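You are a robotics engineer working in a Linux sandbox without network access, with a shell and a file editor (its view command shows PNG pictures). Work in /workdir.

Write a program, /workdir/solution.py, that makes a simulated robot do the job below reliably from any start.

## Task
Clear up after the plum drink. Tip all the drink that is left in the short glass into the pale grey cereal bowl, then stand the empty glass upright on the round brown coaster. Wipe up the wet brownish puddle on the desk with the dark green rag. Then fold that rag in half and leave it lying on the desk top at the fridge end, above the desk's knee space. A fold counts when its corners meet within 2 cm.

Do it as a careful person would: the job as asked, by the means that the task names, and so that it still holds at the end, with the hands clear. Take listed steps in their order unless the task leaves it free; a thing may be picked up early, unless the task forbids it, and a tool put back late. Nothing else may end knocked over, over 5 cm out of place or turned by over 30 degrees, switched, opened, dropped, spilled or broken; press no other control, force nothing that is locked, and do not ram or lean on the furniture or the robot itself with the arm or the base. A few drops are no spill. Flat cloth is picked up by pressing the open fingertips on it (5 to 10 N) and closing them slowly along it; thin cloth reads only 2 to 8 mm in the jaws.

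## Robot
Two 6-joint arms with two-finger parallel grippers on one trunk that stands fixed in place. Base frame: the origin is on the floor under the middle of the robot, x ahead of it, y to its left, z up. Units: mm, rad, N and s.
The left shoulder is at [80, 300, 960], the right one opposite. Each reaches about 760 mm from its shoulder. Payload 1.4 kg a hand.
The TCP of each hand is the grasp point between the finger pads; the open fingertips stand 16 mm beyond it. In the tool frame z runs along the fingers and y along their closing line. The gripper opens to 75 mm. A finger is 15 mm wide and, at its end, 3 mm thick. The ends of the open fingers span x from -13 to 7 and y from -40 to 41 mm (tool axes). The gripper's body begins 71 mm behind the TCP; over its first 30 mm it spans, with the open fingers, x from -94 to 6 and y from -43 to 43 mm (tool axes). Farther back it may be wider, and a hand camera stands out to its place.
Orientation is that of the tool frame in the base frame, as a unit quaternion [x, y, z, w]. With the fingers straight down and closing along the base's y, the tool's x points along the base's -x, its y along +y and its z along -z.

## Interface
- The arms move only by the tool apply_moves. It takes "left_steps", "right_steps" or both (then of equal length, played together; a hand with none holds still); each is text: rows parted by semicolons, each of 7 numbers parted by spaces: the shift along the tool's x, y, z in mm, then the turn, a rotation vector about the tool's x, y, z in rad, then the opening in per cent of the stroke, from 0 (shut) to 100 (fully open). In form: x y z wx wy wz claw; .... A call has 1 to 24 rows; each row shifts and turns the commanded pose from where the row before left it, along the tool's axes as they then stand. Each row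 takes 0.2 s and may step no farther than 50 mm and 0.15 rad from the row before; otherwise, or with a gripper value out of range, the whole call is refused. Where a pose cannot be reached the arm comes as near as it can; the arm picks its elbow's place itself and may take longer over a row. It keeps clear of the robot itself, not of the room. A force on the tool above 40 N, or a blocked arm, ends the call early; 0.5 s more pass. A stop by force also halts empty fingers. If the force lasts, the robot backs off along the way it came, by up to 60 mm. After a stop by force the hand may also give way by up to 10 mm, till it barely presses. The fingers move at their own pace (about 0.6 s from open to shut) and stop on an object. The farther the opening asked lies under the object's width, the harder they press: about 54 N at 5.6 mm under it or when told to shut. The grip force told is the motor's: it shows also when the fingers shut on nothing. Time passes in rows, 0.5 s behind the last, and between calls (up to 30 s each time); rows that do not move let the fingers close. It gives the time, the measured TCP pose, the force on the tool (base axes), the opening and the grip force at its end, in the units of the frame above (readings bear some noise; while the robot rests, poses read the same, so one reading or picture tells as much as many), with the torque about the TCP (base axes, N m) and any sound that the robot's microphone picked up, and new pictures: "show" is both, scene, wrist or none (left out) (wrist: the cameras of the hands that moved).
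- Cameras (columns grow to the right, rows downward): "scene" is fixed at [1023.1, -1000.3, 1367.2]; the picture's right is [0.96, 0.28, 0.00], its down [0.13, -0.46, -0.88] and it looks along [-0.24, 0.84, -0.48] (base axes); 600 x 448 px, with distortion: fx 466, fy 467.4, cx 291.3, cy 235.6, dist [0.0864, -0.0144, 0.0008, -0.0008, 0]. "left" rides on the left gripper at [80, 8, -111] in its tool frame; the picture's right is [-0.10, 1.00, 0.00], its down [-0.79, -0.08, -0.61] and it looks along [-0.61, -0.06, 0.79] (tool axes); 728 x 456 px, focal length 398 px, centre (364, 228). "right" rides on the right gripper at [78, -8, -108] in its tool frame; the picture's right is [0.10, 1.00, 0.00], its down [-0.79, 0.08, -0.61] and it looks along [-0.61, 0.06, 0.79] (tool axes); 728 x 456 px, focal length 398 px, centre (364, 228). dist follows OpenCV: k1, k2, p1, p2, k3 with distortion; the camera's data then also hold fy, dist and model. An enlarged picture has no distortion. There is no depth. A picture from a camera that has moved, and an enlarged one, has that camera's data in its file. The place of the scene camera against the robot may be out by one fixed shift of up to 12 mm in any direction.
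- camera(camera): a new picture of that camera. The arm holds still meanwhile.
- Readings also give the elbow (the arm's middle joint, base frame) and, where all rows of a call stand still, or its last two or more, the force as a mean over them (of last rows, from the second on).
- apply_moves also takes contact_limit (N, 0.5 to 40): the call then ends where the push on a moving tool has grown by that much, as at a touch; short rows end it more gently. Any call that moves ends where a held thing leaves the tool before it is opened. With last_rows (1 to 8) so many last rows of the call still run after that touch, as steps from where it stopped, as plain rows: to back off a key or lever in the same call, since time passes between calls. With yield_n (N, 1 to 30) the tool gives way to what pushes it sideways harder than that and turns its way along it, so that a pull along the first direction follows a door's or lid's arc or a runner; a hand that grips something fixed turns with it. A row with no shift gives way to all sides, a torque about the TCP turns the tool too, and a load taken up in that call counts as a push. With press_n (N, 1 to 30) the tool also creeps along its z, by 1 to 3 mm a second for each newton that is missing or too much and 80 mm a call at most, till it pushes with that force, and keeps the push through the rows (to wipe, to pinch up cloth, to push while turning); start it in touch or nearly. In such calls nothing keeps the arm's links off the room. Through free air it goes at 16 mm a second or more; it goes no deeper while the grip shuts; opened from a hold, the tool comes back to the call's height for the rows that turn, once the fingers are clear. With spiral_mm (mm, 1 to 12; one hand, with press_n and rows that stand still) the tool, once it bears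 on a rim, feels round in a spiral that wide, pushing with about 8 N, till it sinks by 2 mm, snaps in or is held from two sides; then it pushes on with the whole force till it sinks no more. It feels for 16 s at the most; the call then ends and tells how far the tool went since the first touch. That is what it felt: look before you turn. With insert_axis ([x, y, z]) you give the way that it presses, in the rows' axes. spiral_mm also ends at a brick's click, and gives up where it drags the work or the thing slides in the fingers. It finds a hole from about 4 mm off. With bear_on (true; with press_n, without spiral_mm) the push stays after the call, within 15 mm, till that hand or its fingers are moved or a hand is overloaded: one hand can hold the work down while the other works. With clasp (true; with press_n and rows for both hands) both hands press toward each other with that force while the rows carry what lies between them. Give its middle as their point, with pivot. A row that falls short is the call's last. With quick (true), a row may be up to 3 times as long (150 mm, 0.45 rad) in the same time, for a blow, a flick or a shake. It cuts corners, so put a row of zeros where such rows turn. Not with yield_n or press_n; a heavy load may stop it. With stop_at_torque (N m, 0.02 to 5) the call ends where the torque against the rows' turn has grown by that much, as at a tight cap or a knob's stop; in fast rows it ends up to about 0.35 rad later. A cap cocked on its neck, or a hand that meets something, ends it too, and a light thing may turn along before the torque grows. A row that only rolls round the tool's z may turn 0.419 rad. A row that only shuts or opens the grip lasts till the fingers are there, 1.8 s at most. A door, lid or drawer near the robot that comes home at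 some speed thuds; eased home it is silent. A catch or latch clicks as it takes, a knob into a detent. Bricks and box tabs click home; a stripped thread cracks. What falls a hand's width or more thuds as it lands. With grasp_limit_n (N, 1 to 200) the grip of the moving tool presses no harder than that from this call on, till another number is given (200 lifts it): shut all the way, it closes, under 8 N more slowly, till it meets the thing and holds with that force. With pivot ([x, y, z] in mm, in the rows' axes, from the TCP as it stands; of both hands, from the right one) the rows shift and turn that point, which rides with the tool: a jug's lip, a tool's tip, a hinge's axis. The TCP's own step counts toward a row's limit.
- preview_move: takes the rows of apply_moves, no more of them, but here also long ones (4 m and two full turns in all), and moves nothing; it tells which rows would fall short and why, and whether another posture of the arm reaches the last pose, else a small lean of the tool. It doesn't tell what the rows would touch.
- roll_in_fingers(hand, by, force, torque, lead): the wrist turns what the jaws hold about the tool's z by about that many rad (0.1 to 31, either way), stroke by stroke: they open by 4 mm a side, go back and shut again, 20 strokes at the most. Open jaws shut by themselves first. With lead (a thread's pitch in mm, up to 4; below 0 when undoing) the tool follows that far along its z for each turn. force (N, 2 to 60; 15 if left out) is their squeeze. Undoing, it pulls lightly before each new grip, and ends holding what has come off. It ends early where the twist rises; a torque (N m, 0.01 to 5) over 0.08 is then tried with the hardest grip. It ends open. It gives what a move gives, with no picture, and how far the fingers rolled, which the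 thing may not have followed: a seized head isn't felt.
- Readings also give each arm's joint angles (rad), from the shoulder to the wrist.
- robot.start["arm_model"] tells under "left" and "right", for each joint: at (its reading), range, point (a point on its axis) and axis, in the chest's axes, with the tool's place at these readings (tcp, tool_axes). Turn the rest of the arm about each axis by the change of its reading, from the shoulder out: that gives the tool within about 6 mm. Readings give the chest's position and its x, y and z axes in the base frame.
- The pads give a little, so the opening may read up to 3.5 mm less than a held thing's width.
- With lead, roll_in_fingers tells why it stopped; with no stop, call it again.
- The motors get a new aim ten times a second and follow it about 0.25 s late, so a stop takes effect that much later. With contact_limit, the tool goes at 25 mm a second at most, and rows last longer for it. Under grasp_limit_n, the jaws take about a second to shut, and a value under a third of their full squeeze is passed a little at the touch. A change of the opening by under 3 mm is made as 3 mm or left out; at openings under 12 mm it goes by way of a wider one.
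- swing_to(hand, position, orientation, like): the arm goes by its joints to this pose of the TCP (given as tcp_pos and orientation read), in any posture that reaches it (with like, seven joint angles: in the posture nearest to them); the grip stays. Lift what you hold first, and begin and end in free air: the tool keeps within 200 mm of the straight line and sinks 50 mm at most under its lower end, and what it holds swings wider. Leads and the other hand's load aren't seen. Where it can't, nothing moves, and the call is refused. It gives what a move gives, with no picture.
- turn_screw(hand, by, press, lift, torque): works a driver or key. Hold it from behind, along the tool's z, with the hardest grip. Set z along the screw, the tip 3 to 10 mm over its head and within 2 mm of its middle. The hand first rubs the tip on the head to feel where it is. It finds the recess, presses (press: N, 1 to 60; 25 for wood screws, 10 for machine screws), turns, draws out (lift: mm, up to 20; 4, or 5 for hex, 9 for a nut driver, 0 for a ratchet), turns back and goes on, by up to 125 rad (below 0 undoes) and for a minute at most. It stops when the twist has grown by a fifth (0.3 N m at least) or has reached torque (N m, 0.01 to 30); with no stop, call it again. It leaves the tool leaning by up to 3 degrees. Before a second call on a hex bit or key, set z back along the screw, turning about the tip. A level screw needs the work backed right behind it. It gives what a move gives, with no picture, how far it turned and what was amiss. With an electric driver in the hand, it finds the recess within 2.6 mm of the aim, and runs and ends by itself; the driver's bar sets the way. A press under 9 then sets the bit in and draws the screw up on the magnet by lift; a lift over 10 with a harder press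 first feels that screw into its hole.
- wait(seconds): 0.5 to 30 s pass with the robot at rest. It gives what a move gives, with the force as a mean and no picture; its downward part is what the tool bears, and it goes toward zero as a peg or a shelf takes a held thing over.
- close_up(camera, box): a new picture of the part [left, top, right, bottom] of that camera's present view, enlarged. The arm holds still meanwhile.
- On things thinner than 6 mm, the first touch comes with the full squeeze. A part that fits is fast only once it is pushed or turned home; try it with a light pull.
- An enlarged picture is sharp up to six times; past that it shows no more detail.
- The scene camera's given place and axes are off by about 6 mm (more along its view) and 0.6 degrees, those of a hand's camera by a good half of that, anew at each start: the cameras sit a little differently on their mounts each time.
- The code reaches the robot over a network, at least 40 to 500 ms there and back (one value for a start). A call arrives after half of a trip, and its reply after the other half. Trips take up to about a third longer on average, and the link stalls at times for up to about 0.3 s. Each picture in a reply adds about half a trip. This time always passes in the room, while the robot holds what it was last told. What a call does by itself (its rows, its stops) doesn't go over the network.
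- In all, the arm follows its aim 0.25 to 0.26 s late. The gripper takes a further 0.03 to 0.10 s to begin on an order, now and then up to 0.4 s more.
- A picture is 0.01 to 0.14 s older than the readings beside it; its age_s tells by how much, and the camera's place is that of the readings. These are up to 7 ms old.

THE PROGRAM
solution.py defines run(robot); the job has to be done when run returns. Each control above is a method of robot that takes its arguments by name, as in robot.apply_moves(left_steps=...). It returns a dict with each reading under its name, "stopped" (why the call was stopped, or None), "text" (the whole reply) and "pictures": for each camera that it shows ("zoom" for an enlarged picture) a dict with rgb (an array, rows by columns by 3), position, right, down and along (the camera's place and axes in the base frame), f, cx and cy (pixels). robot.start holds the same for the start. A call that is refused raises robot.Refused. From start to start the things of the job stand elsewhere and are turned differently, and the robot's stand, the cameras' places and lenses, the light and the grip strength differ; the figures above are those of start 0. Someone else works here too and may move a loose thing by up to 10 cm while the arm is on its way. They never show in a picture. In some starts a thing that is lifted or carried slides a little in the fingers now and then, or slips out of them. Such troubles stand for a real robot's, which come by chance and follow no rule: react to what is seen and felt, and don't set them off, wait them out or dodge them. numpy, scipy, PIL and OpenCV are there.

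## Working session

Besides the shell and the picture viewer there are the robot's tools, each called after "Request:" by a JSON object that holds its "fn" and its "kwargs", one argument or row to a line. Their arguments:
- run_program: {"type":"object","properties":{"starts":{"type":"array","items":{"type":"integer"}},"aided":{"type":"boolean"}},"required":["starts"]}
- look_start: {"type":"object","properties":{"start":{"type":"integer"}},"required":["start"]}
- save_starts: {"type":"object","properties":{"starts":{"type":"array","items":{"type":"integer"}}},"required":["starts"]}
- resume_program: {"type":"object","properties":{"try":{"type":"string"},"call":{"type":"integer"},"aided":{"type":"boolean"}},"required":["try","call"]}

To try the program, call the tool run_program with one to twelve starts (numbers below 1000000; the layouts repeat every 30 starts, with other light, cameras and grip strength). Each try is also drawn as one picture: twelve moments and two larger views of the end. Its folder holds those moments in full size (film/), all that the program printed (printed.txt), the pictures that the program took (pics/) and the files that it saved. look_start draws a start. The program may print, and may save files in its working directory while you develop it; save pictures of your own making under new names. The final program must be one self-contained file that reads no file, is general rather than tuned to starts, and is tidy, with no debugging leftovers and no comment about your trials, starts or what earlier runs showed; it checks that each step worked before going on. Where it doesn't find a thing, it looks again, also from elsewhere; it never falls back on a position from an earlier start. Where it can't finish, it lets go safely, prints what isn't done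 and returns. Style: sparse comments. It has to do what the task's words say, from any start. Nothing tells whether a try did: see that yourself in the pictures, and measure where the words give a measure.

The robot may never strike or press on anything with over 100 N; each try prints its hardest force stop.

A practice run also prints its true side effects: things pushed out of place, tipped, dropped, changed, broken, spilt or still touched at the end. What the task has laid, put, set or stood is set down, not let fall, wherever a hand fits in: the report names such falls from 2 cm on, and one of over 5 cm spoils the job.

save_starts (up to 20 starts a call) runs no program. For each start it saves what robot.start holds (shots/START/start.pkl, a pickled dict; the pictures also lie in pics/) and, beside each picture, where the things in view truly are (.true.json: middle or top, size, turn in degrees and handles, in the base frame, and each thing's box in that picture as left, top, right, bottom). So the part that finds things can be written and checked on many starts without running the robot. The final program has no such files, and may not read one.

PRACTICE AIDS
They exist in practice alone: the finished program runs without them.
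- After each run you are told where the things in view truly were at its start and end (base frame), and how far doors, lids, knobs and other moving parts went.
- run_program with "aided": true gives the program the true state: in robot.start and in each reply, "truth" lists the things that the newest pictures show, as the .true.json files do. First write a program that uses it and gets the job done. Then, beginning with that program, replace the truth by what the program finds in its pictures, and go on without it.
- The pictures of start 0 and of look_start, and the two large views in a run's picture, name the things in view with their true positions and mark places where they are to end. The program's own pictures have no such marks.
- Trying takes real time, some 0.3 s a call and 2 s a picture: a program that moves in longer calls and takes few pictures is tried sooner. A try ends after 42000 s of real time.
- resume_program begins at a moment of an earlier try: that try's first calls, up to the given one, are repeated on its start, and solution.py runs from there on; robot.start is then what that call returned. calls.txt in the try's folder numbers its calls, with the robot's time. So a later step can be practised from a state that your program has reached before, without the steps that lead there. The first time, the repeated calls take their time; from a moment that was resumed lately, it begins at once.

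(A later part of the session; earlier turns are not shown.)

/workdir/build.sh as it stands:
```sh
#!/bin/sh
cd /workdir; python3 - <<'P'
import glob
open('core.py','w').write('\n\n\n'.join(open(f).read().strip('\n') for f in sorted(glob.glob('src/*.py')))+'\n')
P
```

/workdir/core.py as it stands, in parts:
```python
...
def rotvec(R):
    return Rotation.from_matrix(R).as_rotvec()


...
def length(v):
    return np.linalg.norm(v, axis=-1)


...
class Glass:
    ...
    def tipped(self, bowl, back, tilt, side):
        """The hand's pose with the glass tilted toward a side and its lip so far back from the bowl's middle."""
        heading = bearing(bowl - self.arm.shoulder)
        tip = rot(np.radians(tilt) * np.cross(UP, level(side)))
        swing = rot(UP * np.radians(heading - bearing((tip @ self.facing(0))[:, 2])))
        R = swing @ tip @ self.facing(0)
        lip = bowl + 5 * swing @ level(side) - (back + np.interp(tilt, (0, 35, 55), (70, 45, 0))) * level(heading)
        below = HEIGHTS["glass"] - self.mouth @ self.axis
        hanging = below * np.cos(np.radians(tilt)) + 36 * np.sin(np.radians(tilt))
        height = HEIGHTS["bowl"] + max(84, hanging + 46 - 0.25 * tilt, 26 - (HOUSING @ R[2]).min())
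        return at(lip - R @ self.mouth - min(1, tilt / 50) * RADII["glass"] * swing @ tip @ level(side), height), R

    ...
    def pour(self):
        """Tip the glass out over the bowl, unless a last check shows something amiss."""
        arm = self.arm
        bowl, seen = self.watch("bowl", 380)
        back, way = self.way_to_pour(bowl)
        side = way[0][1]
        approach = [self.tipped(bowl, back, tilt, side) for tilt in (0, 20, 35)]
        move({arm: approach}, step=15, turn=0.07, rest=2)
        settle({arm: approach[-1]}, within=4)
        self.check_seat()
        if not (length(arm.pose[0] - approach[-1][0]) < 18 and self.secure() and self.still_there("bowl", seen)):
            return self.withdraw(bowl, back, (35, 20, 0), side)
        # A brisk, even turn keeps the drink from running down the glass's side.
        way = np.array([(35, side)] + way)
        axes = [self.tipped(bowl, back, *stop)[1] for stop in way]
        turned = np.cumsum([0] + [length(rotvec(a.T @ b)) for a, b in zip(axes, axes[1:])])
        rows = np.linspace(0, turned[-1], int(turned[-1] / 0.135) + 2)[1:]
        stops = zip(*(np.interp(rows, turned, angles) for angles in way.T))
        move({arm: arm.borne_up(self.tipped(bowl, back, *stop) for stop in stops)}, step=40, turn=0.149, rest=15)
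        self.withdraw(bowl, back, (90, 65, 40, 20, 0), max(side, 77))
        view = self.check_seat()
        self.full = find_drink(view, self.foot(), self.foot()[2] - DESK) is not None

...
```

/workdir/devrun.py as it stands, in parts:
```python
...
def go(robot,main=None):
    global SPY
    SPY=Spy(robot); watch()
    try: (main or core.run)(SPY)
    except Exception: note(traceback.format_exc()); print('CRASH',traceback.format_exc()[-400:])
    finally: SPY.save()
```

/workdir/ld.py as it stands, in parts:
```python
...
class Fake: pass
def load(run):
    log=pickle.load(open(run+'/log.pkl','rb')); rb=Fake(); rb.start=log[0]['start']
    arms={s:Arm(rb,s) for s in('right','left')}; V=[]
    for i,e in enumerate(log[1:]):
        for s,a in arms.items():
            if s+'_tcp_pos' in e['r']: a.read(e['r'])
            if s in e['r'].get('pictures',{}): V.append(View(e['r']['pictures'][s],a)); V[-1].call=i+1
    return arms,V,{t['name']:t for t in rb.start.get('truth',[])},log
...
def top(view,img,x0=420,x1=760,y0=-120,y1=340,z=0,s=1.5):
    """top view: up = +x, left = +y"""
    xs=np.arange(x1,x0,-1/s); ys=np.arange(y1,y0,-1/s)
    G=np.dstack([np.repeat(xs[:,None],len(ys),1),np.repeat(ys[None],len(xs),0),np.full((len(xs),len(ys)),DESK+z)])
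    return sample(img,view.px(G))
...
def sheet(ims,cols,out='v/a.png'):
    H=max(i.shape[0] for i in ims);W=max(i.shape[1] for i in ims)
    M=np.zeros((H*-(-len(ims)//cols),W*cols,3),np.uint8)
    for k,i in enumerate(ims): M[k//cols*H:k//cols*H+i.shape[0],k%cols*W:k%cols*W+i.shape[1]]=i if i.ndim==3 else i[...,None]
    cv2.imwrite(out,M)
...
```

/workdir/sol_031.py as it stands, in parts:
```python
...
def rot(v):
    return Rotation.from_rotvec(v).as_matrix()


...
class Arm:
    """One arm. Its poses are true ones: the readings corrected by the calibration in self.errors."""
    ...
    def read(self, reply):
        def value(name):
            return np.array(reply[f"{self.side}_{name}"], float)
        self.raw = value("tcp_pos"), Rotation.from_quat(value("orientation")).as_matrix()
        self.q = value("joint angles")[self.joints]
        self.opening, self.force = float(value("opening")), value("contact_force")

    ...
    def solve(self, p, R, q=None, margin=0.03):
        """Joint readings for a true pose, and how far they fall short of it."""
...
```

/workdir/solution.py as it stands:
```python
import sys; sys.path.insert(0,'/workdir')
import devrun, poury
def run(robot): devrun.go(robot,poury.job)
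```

```bash
cd /workdir; cp sol_031.py solution.py; cat > t73.py <<'P'
from ld import *
np.set_printoptions(precision=2)
for run in sys.argv[1:]:
    log=pickle.load(open(f'runs/{run}/log.pkl','rb')); print(run)
    rb=Fake(); rb.start=log[0]['start']; a=Arm(rb,'right'); p,R=a.raw
    n=[int(l.split()[1]) for l in open(f'runs/{run}/notes.txt') if l.startswith('pre ')][-1]+2
    for i,e in enumerate(log[1:n+1],1):
        t=e['kw'].get('right_steps')
        if not t: continue
        if i==n: print('  ',p.round(),a.q,'read',a.raw[0].round())
        for k,row in enumerate(t.split(';')):
            r=np.array(row.split(),float); p=p+R@r[:3]; R=R@rot(r[3:6])
            if i==n and r.any():
                q,s=a.solve(p,R,q if k else a.q); print(f'{k+1:2}',p.round(),q,round(s))
        a.read(e['r'])
        if e['r']['stopped'] or any('out of reach' in k for k in e['r']): p,R=a.raw
P
python3 t73.py 040_start56 040_start147; for s in 56 147; do grep -E "BOWL|STOP|REACH|SOUND|way_to" runs/040_start$s/notes.txt | cut -c1-200; done;  python3 - <<'P'
import cv2,glob
from ld import sheet
ims=[]
for f in sorted(glob.glob('runs/040*/top.png')):
    im=cv2.imread(f); cv2.putText(im,f[5:-8],(4,14),0,.5,(0,0,255),1); ims.append(cv2.resize(im,None,fx=.8,fy=.8,interpolation=cv2.INTER_AREA))
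sheet(ims,4)
P
```

```text
040_start56
   [ 721. -105.  944.] [ 0.34  0.98  0.93  0.2   1.58 -0.72] read [ 711. -105.  929.]
 1 [ 741. -101.  943.] [ 0.33  1.07  0.82  0.11  1.58 -0.86] 0
 2 [761. -96. 940.] [ 0.33  1.17  0.69  0.09  1.58 -0.97] 0
 3 [775. -91. 937.] [ 0.34  1.26  0.57  0.06  1.58 -1.09] 0
 4 [775. -90. 944.] [ 0.35  1.25  0.58  0.08  1.59 -1.22] 0
 5 [774. -89. 940.] [ 0.35  1.26  0.58  0.1   1.59 -1.34] 0
 6 [773. -87. 937.] [ 0.35  1.27  0.56  0.14  1.6  -1.47] 0
 7 [773. -85. 949.] [ 0.36  1.25  0.57  0.16  1.6  -1.6 ] 0
 8 [772. -82. 961.] [ 0.36  1.21  0.64  0.11  1.61 -1.73] 0
 9 [770. -78. 960.] [ 0.37  1.18  0.76 -0.03  1.61 -1.85] 0
10 [768. -75. 960.] [ 0.37  1.16  0.89 -0.21  1.62 -1.95] 0
11 [766. -72. 964.] [ 0.38  1.17  0.97 -0.41  1.62 -2.02] 0
12 [764. -69. 954.] [ 0.38  1.25  0.99 -0.64  1.62 -2.03] 1
13 [762. -67. 966.] [ 0.38  1.31  0.94 -0.78  1.62 -2.03] 2
040_start147
   [ 736. -157.  952.] [ 0.25  0.97  0.94  0.16  1.56 -0.71] read [ 728. -156.  936.]
 1 [ 758. -153.  950.] [ 0.25  1.06  0.82  0.08  1.56 -0.84] 0
 2 [ 778. -151.  948.] [ 0.25  1.16  0.7   0.05  1.56 -0.97] 0
 3 [ 791. -146.  945.] [ 0.26  1.25  0.58  0.04  1.57 -1.09] 0
 4 [ 791. -146.  944.] [ 0.26  1.26  0.55  0.09  1.57 -1.22] 0
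 5 [ 790. -145.  944.] [ 0.27  1.26  0.56  0.11  1.58 -1.35] 0
 6 [ 790. -143.  947.] [ 0.27  1.26  0.56  0.13  1.58 -1.48] 0
 7 [ 789. -141.  944.] [ 0.28  1.27  0.55  0.16  1.59 -1.61] 0
 8 [ 788. -137.  968.] [ 0.28  1.22  0.6   0.13  1.59 -1.73] 0
 9 [ 786. -134.  968.] [ 0.29  1.16  0.79 -0.08  1.6  -1.84] 0
10 [ 784. -130.  967.] [ 0.29  1.15  0.91 -0.27  1.6  -1.95] 0
11 [ 780. -127.  977.] [ 0.3   1.15  0.99 -0.43  1.6  -2.03] 2
12 [ 778. -126.  962.] [ 0.3   1.24  1.   -0.67  1.61 -2.03] 0
13 [ 776. -124.  974.] [ 0.3   1.3   0.96 -0.82  1.61 -2.03] 0
start 24 BOWL [751.0, -53.0, 814.0] glass [768.0, -245.0, 816.0] off [ 1.   2.7 -5.7] trim [0. 0. 0.] elbow 1.4
[49 t86] way_to_pour  -> (20,list9) open 68.2 trim [ 6.2 -0.3 27.8] mouth [-31.    0.  -11.4] foot [ 693.9 -251.2  891.5] full True true [ 697.  -248.9  926. ] tilt 1
pre 54 BOWL [751.0, -53.0, 814.0] glass [712.0, -95.0, 934.0] off [-0.4  0.4  1.3] trim [ 8.4  0.4 17.4] elbow 0.93
poured 58 BOWL [753.0, -52.0, 814.0] glass [757.0, -65.0, 953.0] off [10.8 -0.3 -6.4] trim [ 8.4  0.4 17.4] elbow 0.96
withdrawn 60 BOWL [753.0, -52.0, 814.0] glass [662.0, -84.0, 951.0] off [ 6.6 -2.7 -8.9] trim [ 8.4  0.4 17.4] elbow 1.03
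start 24 BOWL [759.0, -110.0, 814.0] glass [800.0, -295.0, 816.0] off [ 0.9  2.7 -5.4] trim [0. 0. 0.] elbow 1.4
[49 t95] way_to_pour  -> (0,list9) open 69.1 trim [ 5.7  0.2 26.4] mouth [-31.6   0.   -9.1] foot [ 696.5 -296.9  889. ] full True true [ 696.8 -298.8  923. ] tilt 2
pre 54 BOWL [759.0, -110.0, 814.0] glass [735.0, -148.0, 935.0] off [ 0.1 -0.2  2. ] trim [ 7.9 -1.5 17.8] elbow 0.94
poured 58 BOWL [760.0, -110.0, 814.0] glass [784.0, -120.0, 954.0] off [10.8 -3.4 -5.3] trim [ 7.9 -1.5 17.8] elbow 0.97
withdrawn 60 BOWL [760.0, -110.0, 814.0] glass [687.0, -133.0, 955.0] off [ 6.4 -5.1 -8.4] trim [ 7.9 -1.5 17.8] elbow 1.01
```

View /workdir/v/a.png

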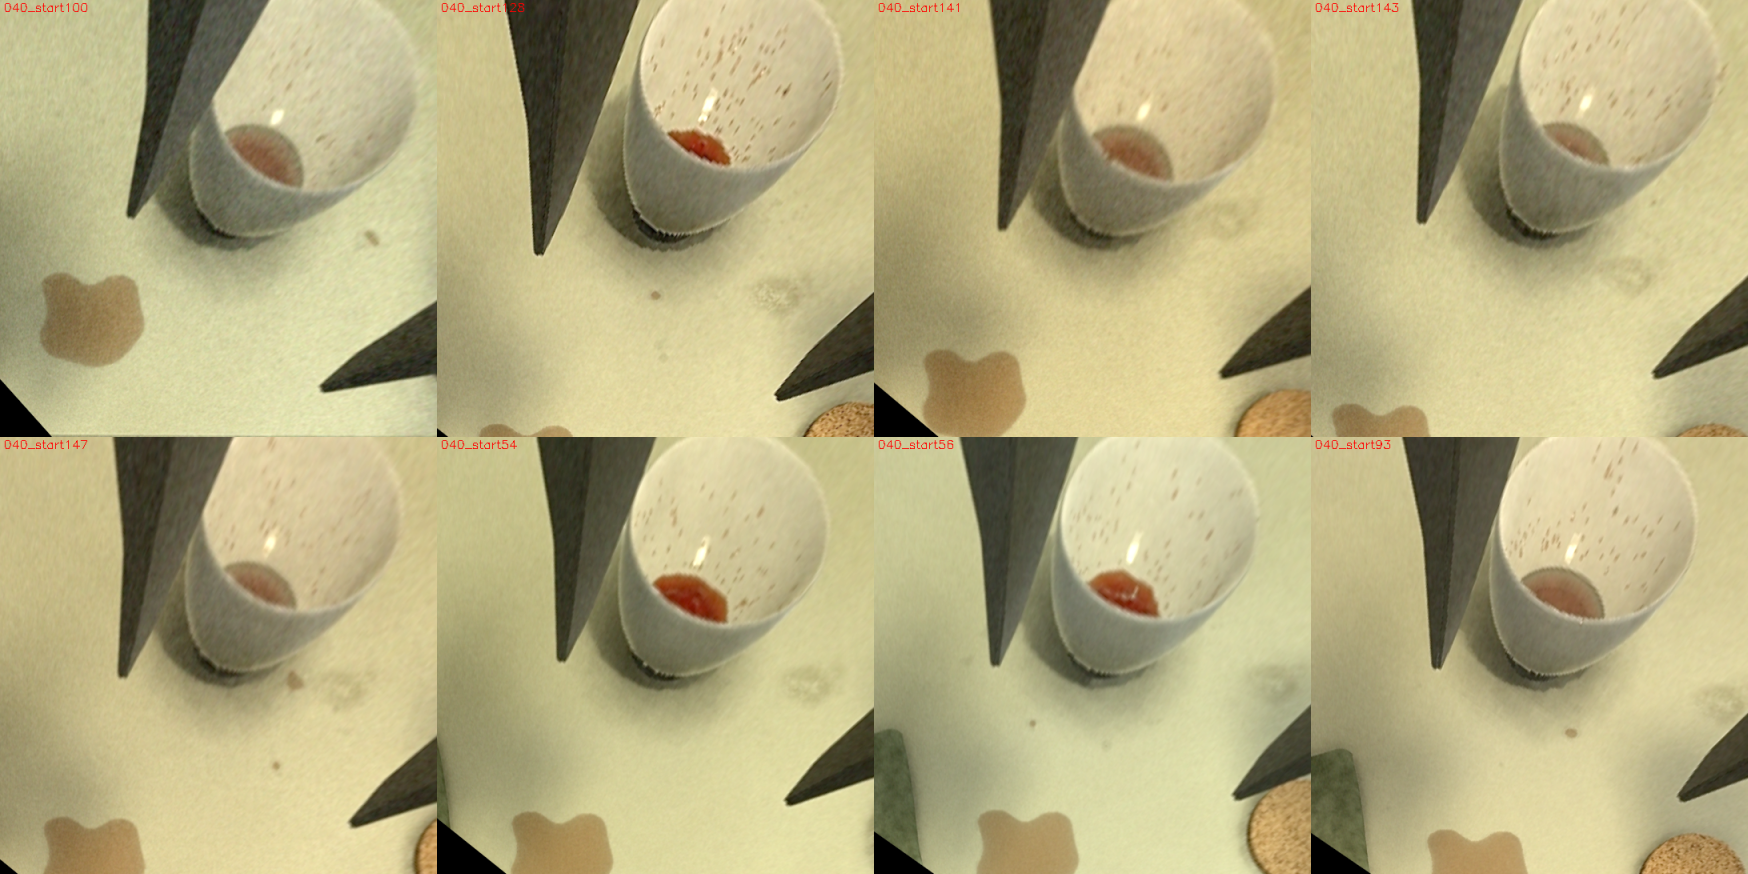

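```bash
cd /workdir; cat > solution.py <<'P'
import sys; sys.path.insert(0,'/workdir')
import pickle
from core import *
def run(robot):
    log=pickle.load(open('/workdir/runs/040_start56/log.pkl','rb'))
    rows=[np.array(r.split(),float) for r in log[56]['kw']['right_steps'].split(';')]; out=rows[:8]
    for r in rows[8:13]:
        out+=[r/2,np.r_[rot(r[3:6]/2).T@r[:3],r[3:]]/2]
    out+=rows[13:18]
    r=robot.apply_moves(right_steps=';'.join(' '.join(f'{x:.4f}' for x in r) for r in out),show='scene')
    print(r['stopped'],[t['centre'] for t in r['truth'] if t['name'] in('cereal bowl','short glass')])
P
```

```text
(no output)
```

Request:
{"fn": "resume_program", "kwargs": {
  "try": "040_start56",
  "call": 55,
  "aided": true
}}

```text
start 56: the program ran to its end; ended at 101 s after 1 calls; force stops 0; side effects: glass tipped; glass is still touched; picture: runs/041_start56/film.png
truly, at the start (base frame, mm): short glass middle [768.0, -245.0, 816.0], turned 102.0 degrees; cereal bowl middle [751.0, -53.0, 814.0], turned -135.0 degrees; coaster middle [569.0, -238.0, 783.0], turned -24.0 degrees; green rag middle [553.0, 209.0, 787.0], its own corners [[446.0, 281.0, 783.0], [449.0, 266.0, 790.0], [626.0, 300.0, 790.0], [625.0, 303.0, 783.0]], 53% lying open; wide desk drawer middle [652.0, -76.0, 670.0], slid to 0.0 (shut 0.0, open 340.0)
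truly, at the end (base frame, mm): short glass middle [758.0, -66.0, 952.0], turned -77.0 degrees; cereal bowl middle [751.0, -53.0, 814.0], turned -135.0 degrees; coaster middle [569.0, -238.0, 783.0], turned -24.0 degrees; green rag middle [553.0, 209.0, 787.0], its own corners [[446.0, 281.0, 783.0], [449.0, 266.0, 790.0], [626.0, 300.0, 790.0], [625.0, 303.0, 783.0]], 53% lying open; desk top fridge end top [790.0, -90.0, 780.0], turned -90.0 degrees; wide desk drawer middle [652.0, -76.0, 670.0], slid to 0.0 (shut 0.0, open 340.0)
truly, parts that move: wide desk drawer slides from 0 (shut) to 340 (open) mm: 0 at the start, 0 to 0 on the way, 0 at the end; top desk drawer slides from 0 (shut) to 340 (open) mm: 0 at the start, 0 to 0 on the way, 0 at the end; chair seat turns from 0 (shut) to 360 (open) degrees: 0 at the start, 0 to 0 on the way, 0 at the end
None [[758.0, -66.0, 952.0], [751.0, -53.0, 814.0]]
```

```bash
cd /workdir; python3 - <<'P'
s=open('src/g_glass.py').read()
s=s.replace('max(84, hanging + 46 - 0.25 * tilt, 26 - ','max(80, hanging + 45 - 0.25 * tilt, 22 - ')
s=s.replace('''        # A brisk, even turn keeps the drink from running down the glass's side.
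''','''        # A brisk turn keeps the drink from running down the glass's side. The end is slower, lest the wrist trail.
''')
s=s.replace('''        turned = np.cumsum([0] + [length(rotvec(a.T @ b)) for a, b in zip(axes, axes[1:])])
        rows = np.linspace(0, turned[-1], int(turned[-1] / 0.135) + 2)[1:]
        stops = zip(*(np.interp(rows, turned, angles) for angles in way.T))
''','''        turns = [0] + [length(rotvec(a.T @ b)) for a, b in zip(axes, axes[1:])]
        times = np.cumsum(turns / np.interp(way[:, 0], (80, 90, 100), (0.135, 0.085, 0.065)))
        rows = np.linspace(0, times[-1], int(times[-1]) + 2)[1:]
        stops = zip(*(np.interp(rows, times, angles) for angles in way.T))
''')
s=s.replace('step=40, turn=0.149, rest=15','step=40, turn=0.149, rest=12')
open('src/g_glass.py','w').write(s)
P
./build.sh; diff core.py sol_031.py; awk 'length>120' core.py;  cat > solution.py <<'P'
import sys; sys.path.insert(0,'/workdir')
import devrun, poury
def run(robot): devrun.go(robot,poury.job)
P
```

```text
175,183d174
<     def borne_up(self, poses):
<         """The poses, raised where the shoulder turns back upward, for its friction then lets the hand sag."""
<         q, extra, raised = self.solve(*self.target)[0], 0.0, []
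<         for p, R in poses:
<             last, q = q, self.solve(p, R, q)[0]
<             extra = np.clip(extra + 800 * (last[1] - q[1]), 0, 24)
<             raised.append((p + extra * UP, R))
<         return raised
< 
887c878
<         height = HEIGHTS["bowl"] + max(80, hanging + 45 - 0.25 * tilt, 22 - (HOUSING @ R[2]).min())
---
>         height = HEIGHTS["bowl"] + max(74, hanging + 42 - 0.25 * tilt, 16 - (HOUSING @ R[2]).min())
928c919
<         # A brisk turn keeps the drink from running down the glass's side. The end is slower, lest the wrist trail.
---
>         # A brisk, even turn keeps the drink from running down the glass's side.
931,935c922,925
<         turns = [0] + [length(rotvec(a.T @ b)) for a, b in zip(axes, axes[1:])]
<         times = np.cumsum(turns / np.interp(way[:, 0], (80, 90, 100), (0.135, 0.085, 0.065)))
<         rows = np.linspace(0, times[-1], int(times[-1]) + 2)[1:]
<         stops = zip(*(np.interp(rows, times, angles) for angles in way.T))
<         move({arm: arm.borne_up(self.tipped(bowl, back, *stop) for stop in stops)}, step=40, turn=0.149, rest=12)
---
>         turned = np.cumsum([0] + [length(rotvec(a.T @ b)) for a, b in zip(axes, axes[1:])])
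>         rows = np.linspace(0, turned[-1], int(turned[-1] / 0.135) + 2)[1:]
>         stops = zip(*(np.interp(rows, turned, angles) for angles in way.T))
>         move({arm: [self.tipped(bowl, back, *stop) for stop in stops]}, step=40, turn=0.149, rest=15)
```

Request:
{"fn": "run_program", "kwargs": {
  "starts": [141,147,143,128,93,100,54,56],
  "aided": true
}}

```text
start 141: the program ran to its end; ended at 95 s after 56 calls; force stops 0; side effects: glass is still touched; picture: runs/042_start141/film.png
truly, at the start (base frame, mm): short glass middle [663.0, -280.0, 816.0], turned -119.0 degrees; cereal bowl middle [731.0, -104.0, 814.0], turned 102.0 degrees; coaster middle [503.0, -271.0, 783.0], turned 105.0 degrees; green rag middle [553.0, 209.0, 787.0], its own corners [[446.0, 281.0, 783.0], [449.0, 266.0, 790.0], [626.0, 300.0, 790.0], [625.0, 303.0, 783.0]], 53% lying open; desk top fridge end top [790.0, -90.0, 780.0], turned -90.0 degrees; wide desk drawer middle [652.0, -76.0, 670.0], slid to 0.0 (shut 0.0, open 340.0)
truly, at the end (base frame, mm): short glass middle [504.0, -272.0, 948.0], turned -118.0 degrees; cereal bowl middle [731.0, -104.0, 814.0], turned 102.0 degrees; coaster middle [503.0, -271.0, 783.0], turned 105.0 degrees; green rag middle [553.0, 209.0, 787.0], its own corners [[446.0, 281.0, 783.0], [449.0, 266.0, 790.0], [626.0, 300.0, 790.0], [625.0, 303.0, 783.0]], 53% lying open; desk top fridge end top [790.0, -90.0, 780.0], turned -90.0 degrees; wide desk drawer middle [652.0, -76.0, 670.0], slid to 0.0 (shut 0.0, open 340.0)
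truly, parts that move: wide desk drawer slides from 0 (shut) to 340 (open) mm: 0 at the start, 0 to 0 on the way, 0 at the end; top desk drawer slides from 0 (shut) to 340 (open) mm: 0 at the start, 0 to 0 on the way, 0 at the end; chair seat turns from 0 (shut) to 360 (open) degrees: 0 at the start, 0 to 0 on the way, 0 at the end

start 147: the program ran to its end; ended at 127 s after 64 calls; force stops 0; side effects: glass is still touched; picture: runs/042_start147/film.png
truly, at the start (base frame, mm): short glass middle [800.0, -295.0, 816.0], turned -93.0 degrees; cereal bowl middle [759.0, -110.0, 814.0], turned 91.0 degrees; coaster middle [550.0, -333.0, 783.0], turned -30.0 degrees; green rag middle [553.0, 209.0, 787.0], its own corners [[446.0, 281.0, 783.0], [449.0, 266.0, 790.0], [626.0, 300.0, 790.0], [625.0, 303.0, 783.0]], 53% lying open; desk top fridge end top [790.0, -90.0, 780.0], turned -90.0 degrees; wide desk drawer middle [652.0, -76.0, 670.0], slid to 0.0 (shut 0.0, open 340.0)
truly, at the end (base frame, mm): short glass middle [553.0, -334.0, 952.0], turned -105.0 degrees; cereal bowl middle [759.0, -110.0, 814.0], turned 91.0 degrees; coaster middle [550.0, -333.0, 783.0], turned -30.0 degrees; green rag middle [553.0, 209.0, 787.0], its own corners [[446.0, 281.0, 783.0], [449.0, 266.0, 790.0], [626.0, 300.0, 790.0], [625.0, 303.0, 783.0]], 53% lying open; wide desk drawer middle [652.0, -76.0, 670.0], slid to 0.0 (shut 0.0, open 340.0); blue rag middle [843.0, -621.0, 804.0], its own corners [[834.0, -584.0, 783.0], [784.0, -686.0, 783.0], [915.0, -665.0, 786.0], [817.0, -512.0, 783.0]], 31% lying open
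truly, parts that move: wide desk drawer slides from 0 (shut) to 340 (open) mm: 0 at the start, 0 to 0 on the way, 0 at the end

start 143: the program ran to its end; ended at 100 s after 53 calls; force stops 0; side effects: glass is still touched; picture: runs/042_start143/film.png
truly, at the start (base frame, mm): short glass middle [702.0, -304.0, 816.0], turned 9.0 degrees; cereal bowl middle [783.0, -132.0, 814.0], turned 40.0 degrees; coaster middle [522.0, -287.0, 783.0], turned 131.0 degrees; green rag middle [553.0, 209.0, 787.0], its own corners [[446.0, 281.0, 783.0], [449.0, 266.0, 790.0], [626.0, 300.0, 790.0], [625.0, 303.0, 783.0]], 53% lying open; desk top fridge end top [790.0, -90.0, 780.0], turned -90.0 degrees; wide desk drawer middle [652.0, -76.0, 670.0], slid to 0.0 (shut 0.0, open 340.0)
truly, at the end (base frame, mm): short glass middle [523.0, -287.0, 949.0], turned 3.0 degrees; cereal bowl middle [783.0, -132.0, 814.0], turned 40.0 degrees; coaster middle [522.0, -287.0, 783.0], turned 131.0 degrees; green rag middle [553.0, 209.0, 787.0], its own corners [[446.0, 281.0, 783.0], [449.0, 266.0, 790.0], [626.0, 300.0, 790.0], [625.0, 303.0, 783.0]], 53% lying open; desk top fridge end top [790.0, -90.0, 780.0], turned -90.0 degrees; wide desk drawer middle [652.0, -76.0, 670.0], slid to 0.0 (shut 0.0, open 340.0)
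truly, parts that move: wide desk drawer slides from 0 (shut) to 340 (open) mm: 0 at the start, 0 to 0 on the way, 0 at the end; top desk drawer slides from 0 (shut) to 340 (open) mm: 0 at the start, 0 to 0 on the way, 0 at the end

start 128: the program ran to its end; ended at 118 s after 69 calls; force stops 0; side effects: glass is still touched; picture: runs/042_start128/film.png
truly, at the start (base frame, mm): short glass middle [806.0, -302.0, 816.0], turned 132.0 degrees; cereal bowl middle [800.0, -113.0, 814.0], turned 151.0 degrees; coaster middle [560.0, -284.0, 783.0], turned 13.0 degrees; green rag middle [553.0, 209.0, 787.0], its own corners [[446.0, 281.0, 783.0], [449.0, 266.0, 790.0], [626.0, 300.0, 790.0], [625.0, 303.0, 783.0]], 53% lying open; wide desk drawer middle [652.0, -76.0, 670.0], slid to 0.0 (shut 0.0, open 340.0)
truly, at the end (base frame, mm): short glass middle [564.0, -282.0, 952.0], turned 134.0 degrees; cereal bowl middle [800.0, -113.0, 814.0], turned 151.0 degrees; coaster middle [560.0, -284.0, 783.0], turned 13.0 degrees; green rag middle [553.0, 209.0, 787.0], its own corners [[446.0, 281.0, 783.0], [449.0, 266.0, 790.0], [626.0, 300.0, 790.0], [625.0, 303.0, 783.0]], 53% lying open; desk top fridge end top [790.0, -90.0, 780.0], turned -90.0 degrees; wide desk drawer middle [652.0, -76.0, 670.0], slid to 0.0 (shut 0.0, open 340.0)
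truly, parts that move: wide desk drawer slides from 0 (shut) to 340 (open) mm: 0 at the start, 0 to 0 on the way, 0 at the end; top desk drawer slides from 0 (shut) to 340 (open) mm: 0 at the start, 0 to 0 on the way, 0 at the end

start 93: the program ran to its end; ended at 108 s after 59 calls; force stops 0; side effects: glass is still touched; picture: runs/042_start93/film.png
truly, at the start (base frame, mm): short glass middle [688.0, -297.0, 816.0], turned 52.0 degrees; cereal bowl middle [770.0, -42.0, 814.0], turned -162.0 degrees; coaster middle [537.0, -182.0, 783.0], turned -160.0 degrees; green rag middle [553.0, 209.0, 787.0], its own corners [[446.0, 281.0, 783.0], [449.0, 266.0, 790.0], [626.0, 300.0, 790.0], [625.0, 303.0, 783.0]], 53% lying open; desk top fridge end top [790.0, -90.0, 780.0], turned -90.0 degrees; wide desk drawer middle [652.0, -76.0, 670.0], slid to 0.0 (shut 0.0, open 340.0)
truly, at the end (base frame, mm): short glass middle [544.0, -179.0, 945.0], turned 66.0 degrees; cereal bowl middle [770.0, -42.0, 814.0], turned -162.0 degrees; coaster middle [537.0, -182.0, 783.0], turned -160.0 degrees; green rag middle [553.0, 209.0, 787.0], its own corners [[446.0, 281.0, 783.0], [449.0, 266.0, 790.0], [626.0, 300.0, 790.0], [625.0, 303.0, 783.0]], 53% lying open; desk top fridge end top [790.0, -90.0, 780.0], turned -90.0 degrees; wide desk drawer middle [652.0, -76.0, 670.0], slid to 0.0 (shut 0.0, open 340.0)
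truly, parts that move: wide desk drawer slides from 0 (shut) to 340 (open) mm: 0 at the start, 0 to 0 on the way, 0 at the end

start 100: the program ran to its end; ended at 94 s after 57 calls; force stops 0; side effects: glass is still touched; picture: runs/042_start100/film.png
truly, at the start (base frame, mm): short glass middle [762.0, -409.0, 816.0], turned -149.0 degrees; cereal bowl middle [659.0, -160.0, 814.0], turned -177.0 degrees; coaster middle [518.0, -395.0, 783.0], turned 114.0 degrees; green rag middle [553.0, 159.0, 787.0], its own corners [[446.0, 231.0, 783.0], [449.0, 216.0, 790.0], [626.0, 250.0, 790.0], [625.0, 253.0, 783.0]], 53% lying open; desk top fridge end top [790.0, -140.0, 780.0], turned -90.0 degrees; top desk drawer middle [656.0, -719.0, 672.0], slid to 0.0 (shut 0.0, open 340.0)
truly, at the end (base frame, mm): short glass middle [524.0, -391.0, 956.0], turned -151.0 degrees; cereal bowl middle [659.0, -160.0, 814.0], turned -177.0 degrees; coaster middle [518.0, -395.0, 783.0], turned 114.0 degrees; green rag middle [553.0, 159.0, 787.0], its own corners [[446.0, 231.0, 783.0], [449.0, 216.0, 790.0], [626.0, 250.0, 790.0], [625.0, 253.0, 783.0]], 53% lying open; desk top fridge end top [790.0, -140.0, 780.0], turned -90.0 degrees; wide desk drawer middle [652.0, -126.0, 670.0], slid to 0.0 (shut 0.0, open 340.0)
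truly, parts that move: top desk drawer slides from 0 (shut) to 340 (open) mm: 0 at the start, 0 to 0 on the way, 0 at the end; wide desk drawer slides from 0 (shut) to 340 (open) mm: 0 at the start, 0 to 0 on the way, 0 at the end

start 54: the program ran to its end; ended at 96 s after 57 calls; force stops 0; side effects: glass is still touched; picture: runs/042_start54/film.png
truly, at the start (base frame, mm): short glass middle [690.0, -252.0, 816.0], turned -109.0 degrees; cereal bowl middle [753.0, -81.0, 814.0], turned 116.0 degrees; coaster middle [568.0, -327.0, 783.0], turned 17.0 degrees; green rag middle [553.0, 209.0, 787.0], its own corners [[446.0, 281.0, 783.0], [449.0, 266.0, 790.0], [626.0, 300.0, 790.0], [625.0, 303.0, 783.0]], 53% lying open; desk top fridge end top [790.0, -90.0, 780.0], turned -90.0 degrees; wide desk drawer middle [652.0, -76.0, 670.0], slid to 0.0 (shut 0.0, open 340.0)
truly, at the end (base frame, mm): short glass middle [574.0, -325.0, 953.0], turned -117.0 degrees; cereal bowl middle [753.0, -81.0, 814.0], turned 116.0 degrees; coaster middle [568.0, -327.0, 783.0], turned 17.0 degrees; green rag middle [553.0, 209.0, 787.0], its own corners [[446.0, 281.0, 783.0], [449.0, 266.0, 790.0], [626.0, 300.0, 790.0], [625.0, 303.0, 783.0]], 53% lying open; desk top fridge end top [790.0, -90.0, 780.0], turned -90.0 degrees; wide desk drawer middle [652.0, -76.0, 670.0], slid to 0.0 (shut 0.0, open 340.0); blue rag middle [843.0, -621.0, 804.0], its own corners [[834.0, -584.0, 783.0], [784.0, -686.0, 783.0], [915.0, -665.0, 786.0], [817.0, -512.0, 783.0]], 31% lying open
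truly, parts that move: wide desk drawer slides from 0 (shut) to 340 (open) mm: 0 at the start, 0 to 0 on the way, 0 at the end; top desk drawer slides from 0 (shut) to 340 (open) mm: 0 at the start, 0 to 0 on the way, 0 at the end; chair seat turns from 0 (shut) to 360 (open) degrees: 0 at the start, 0 to 0 on the way, 0 at the end

start 56: the program ran to its end; ended at 114 s after 68 calls; force stops 0; side effects: glass is still touched; picture: runs/042_start56/film.png
truly, at the start (base frame, mm): short glass middle [768.0, -245.0, 816.0], turned 102.0 degrees; cereal bowl middle [751.0, -53.0, 814.0], turned -135.0 degrees; coaster middle [569.0, -238.0, 783.0], turned -24.0 degrees; green rag middle [553.0, 209.0, 787.0], its own corners [[446.0, 281.0, 783.0], [449.0, 266.0, 790.0], [626.0, 300.0, 790.0], [625.0, 303.0, 783.0]], 53% lying open; wide desk drawer middle [652.0, -76.0, 670.0], slid to 0.0 (shut 0.0, open 340.0)
truly, at the end (base frame, mm): short glass middle [574.0, -235.0, 955.0], turned 105.0 degrees; cereal bowl middle [751.0, -53.0, 814.0], turned -135.0 degrees; coaster middle [569.0, -238.0, 783.0], turned -24.0 degrees; green rag middle [553.0, 209.0, 787.0], its own corners [[446.0, 281.0, 783.0], [449.0, 266.0, 790.0], [626.0, 300.0, 790.0], [625.0, 303.0, 783.0]], 53% lying open; desk top fridge end top [790.0, -90.0, 780.0], turned -90.0 degrees; wide desk drawer middle [652.0, -76.0, 670.0], slid to 0.0 (shut 0.0, open 340.0)
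truly, parts that move: wide desk drawer slides from 0 (shut) to 340 (open) mm: 0 at the start, 0 to 0 on the way, 0 at the end; chair seat turns from 0 (shut) to 360 (open) degrees: 0 at the start, 0 to 0 on the way, 0 at the end
```

```bash
cd /workdir; ./build.sh; cp core.py solution.py; cp core.py sol_042.py; python3 -c "import ast;ast.parse(open('solution.py').read())"; grep -hE "STOP|REACH|SOUND|Traceback" runs/042*/notes.txt; python3 - <<'P'
import cv2,glob
from ld import sheet
ims=[]
for f in sorted(glob.glob('runs/042*/top.png')):
    im=cv2.imread(f); cv2.putText(im,f[5:-8],(4,14),0,.5,(0,0,255),1); ims.append(cv2.resize(im,None,fx=.8,fy=.8,interpolation=cv2.INTER_AREA))
sheet(ims,4)
P
```

```text
(no output)
```

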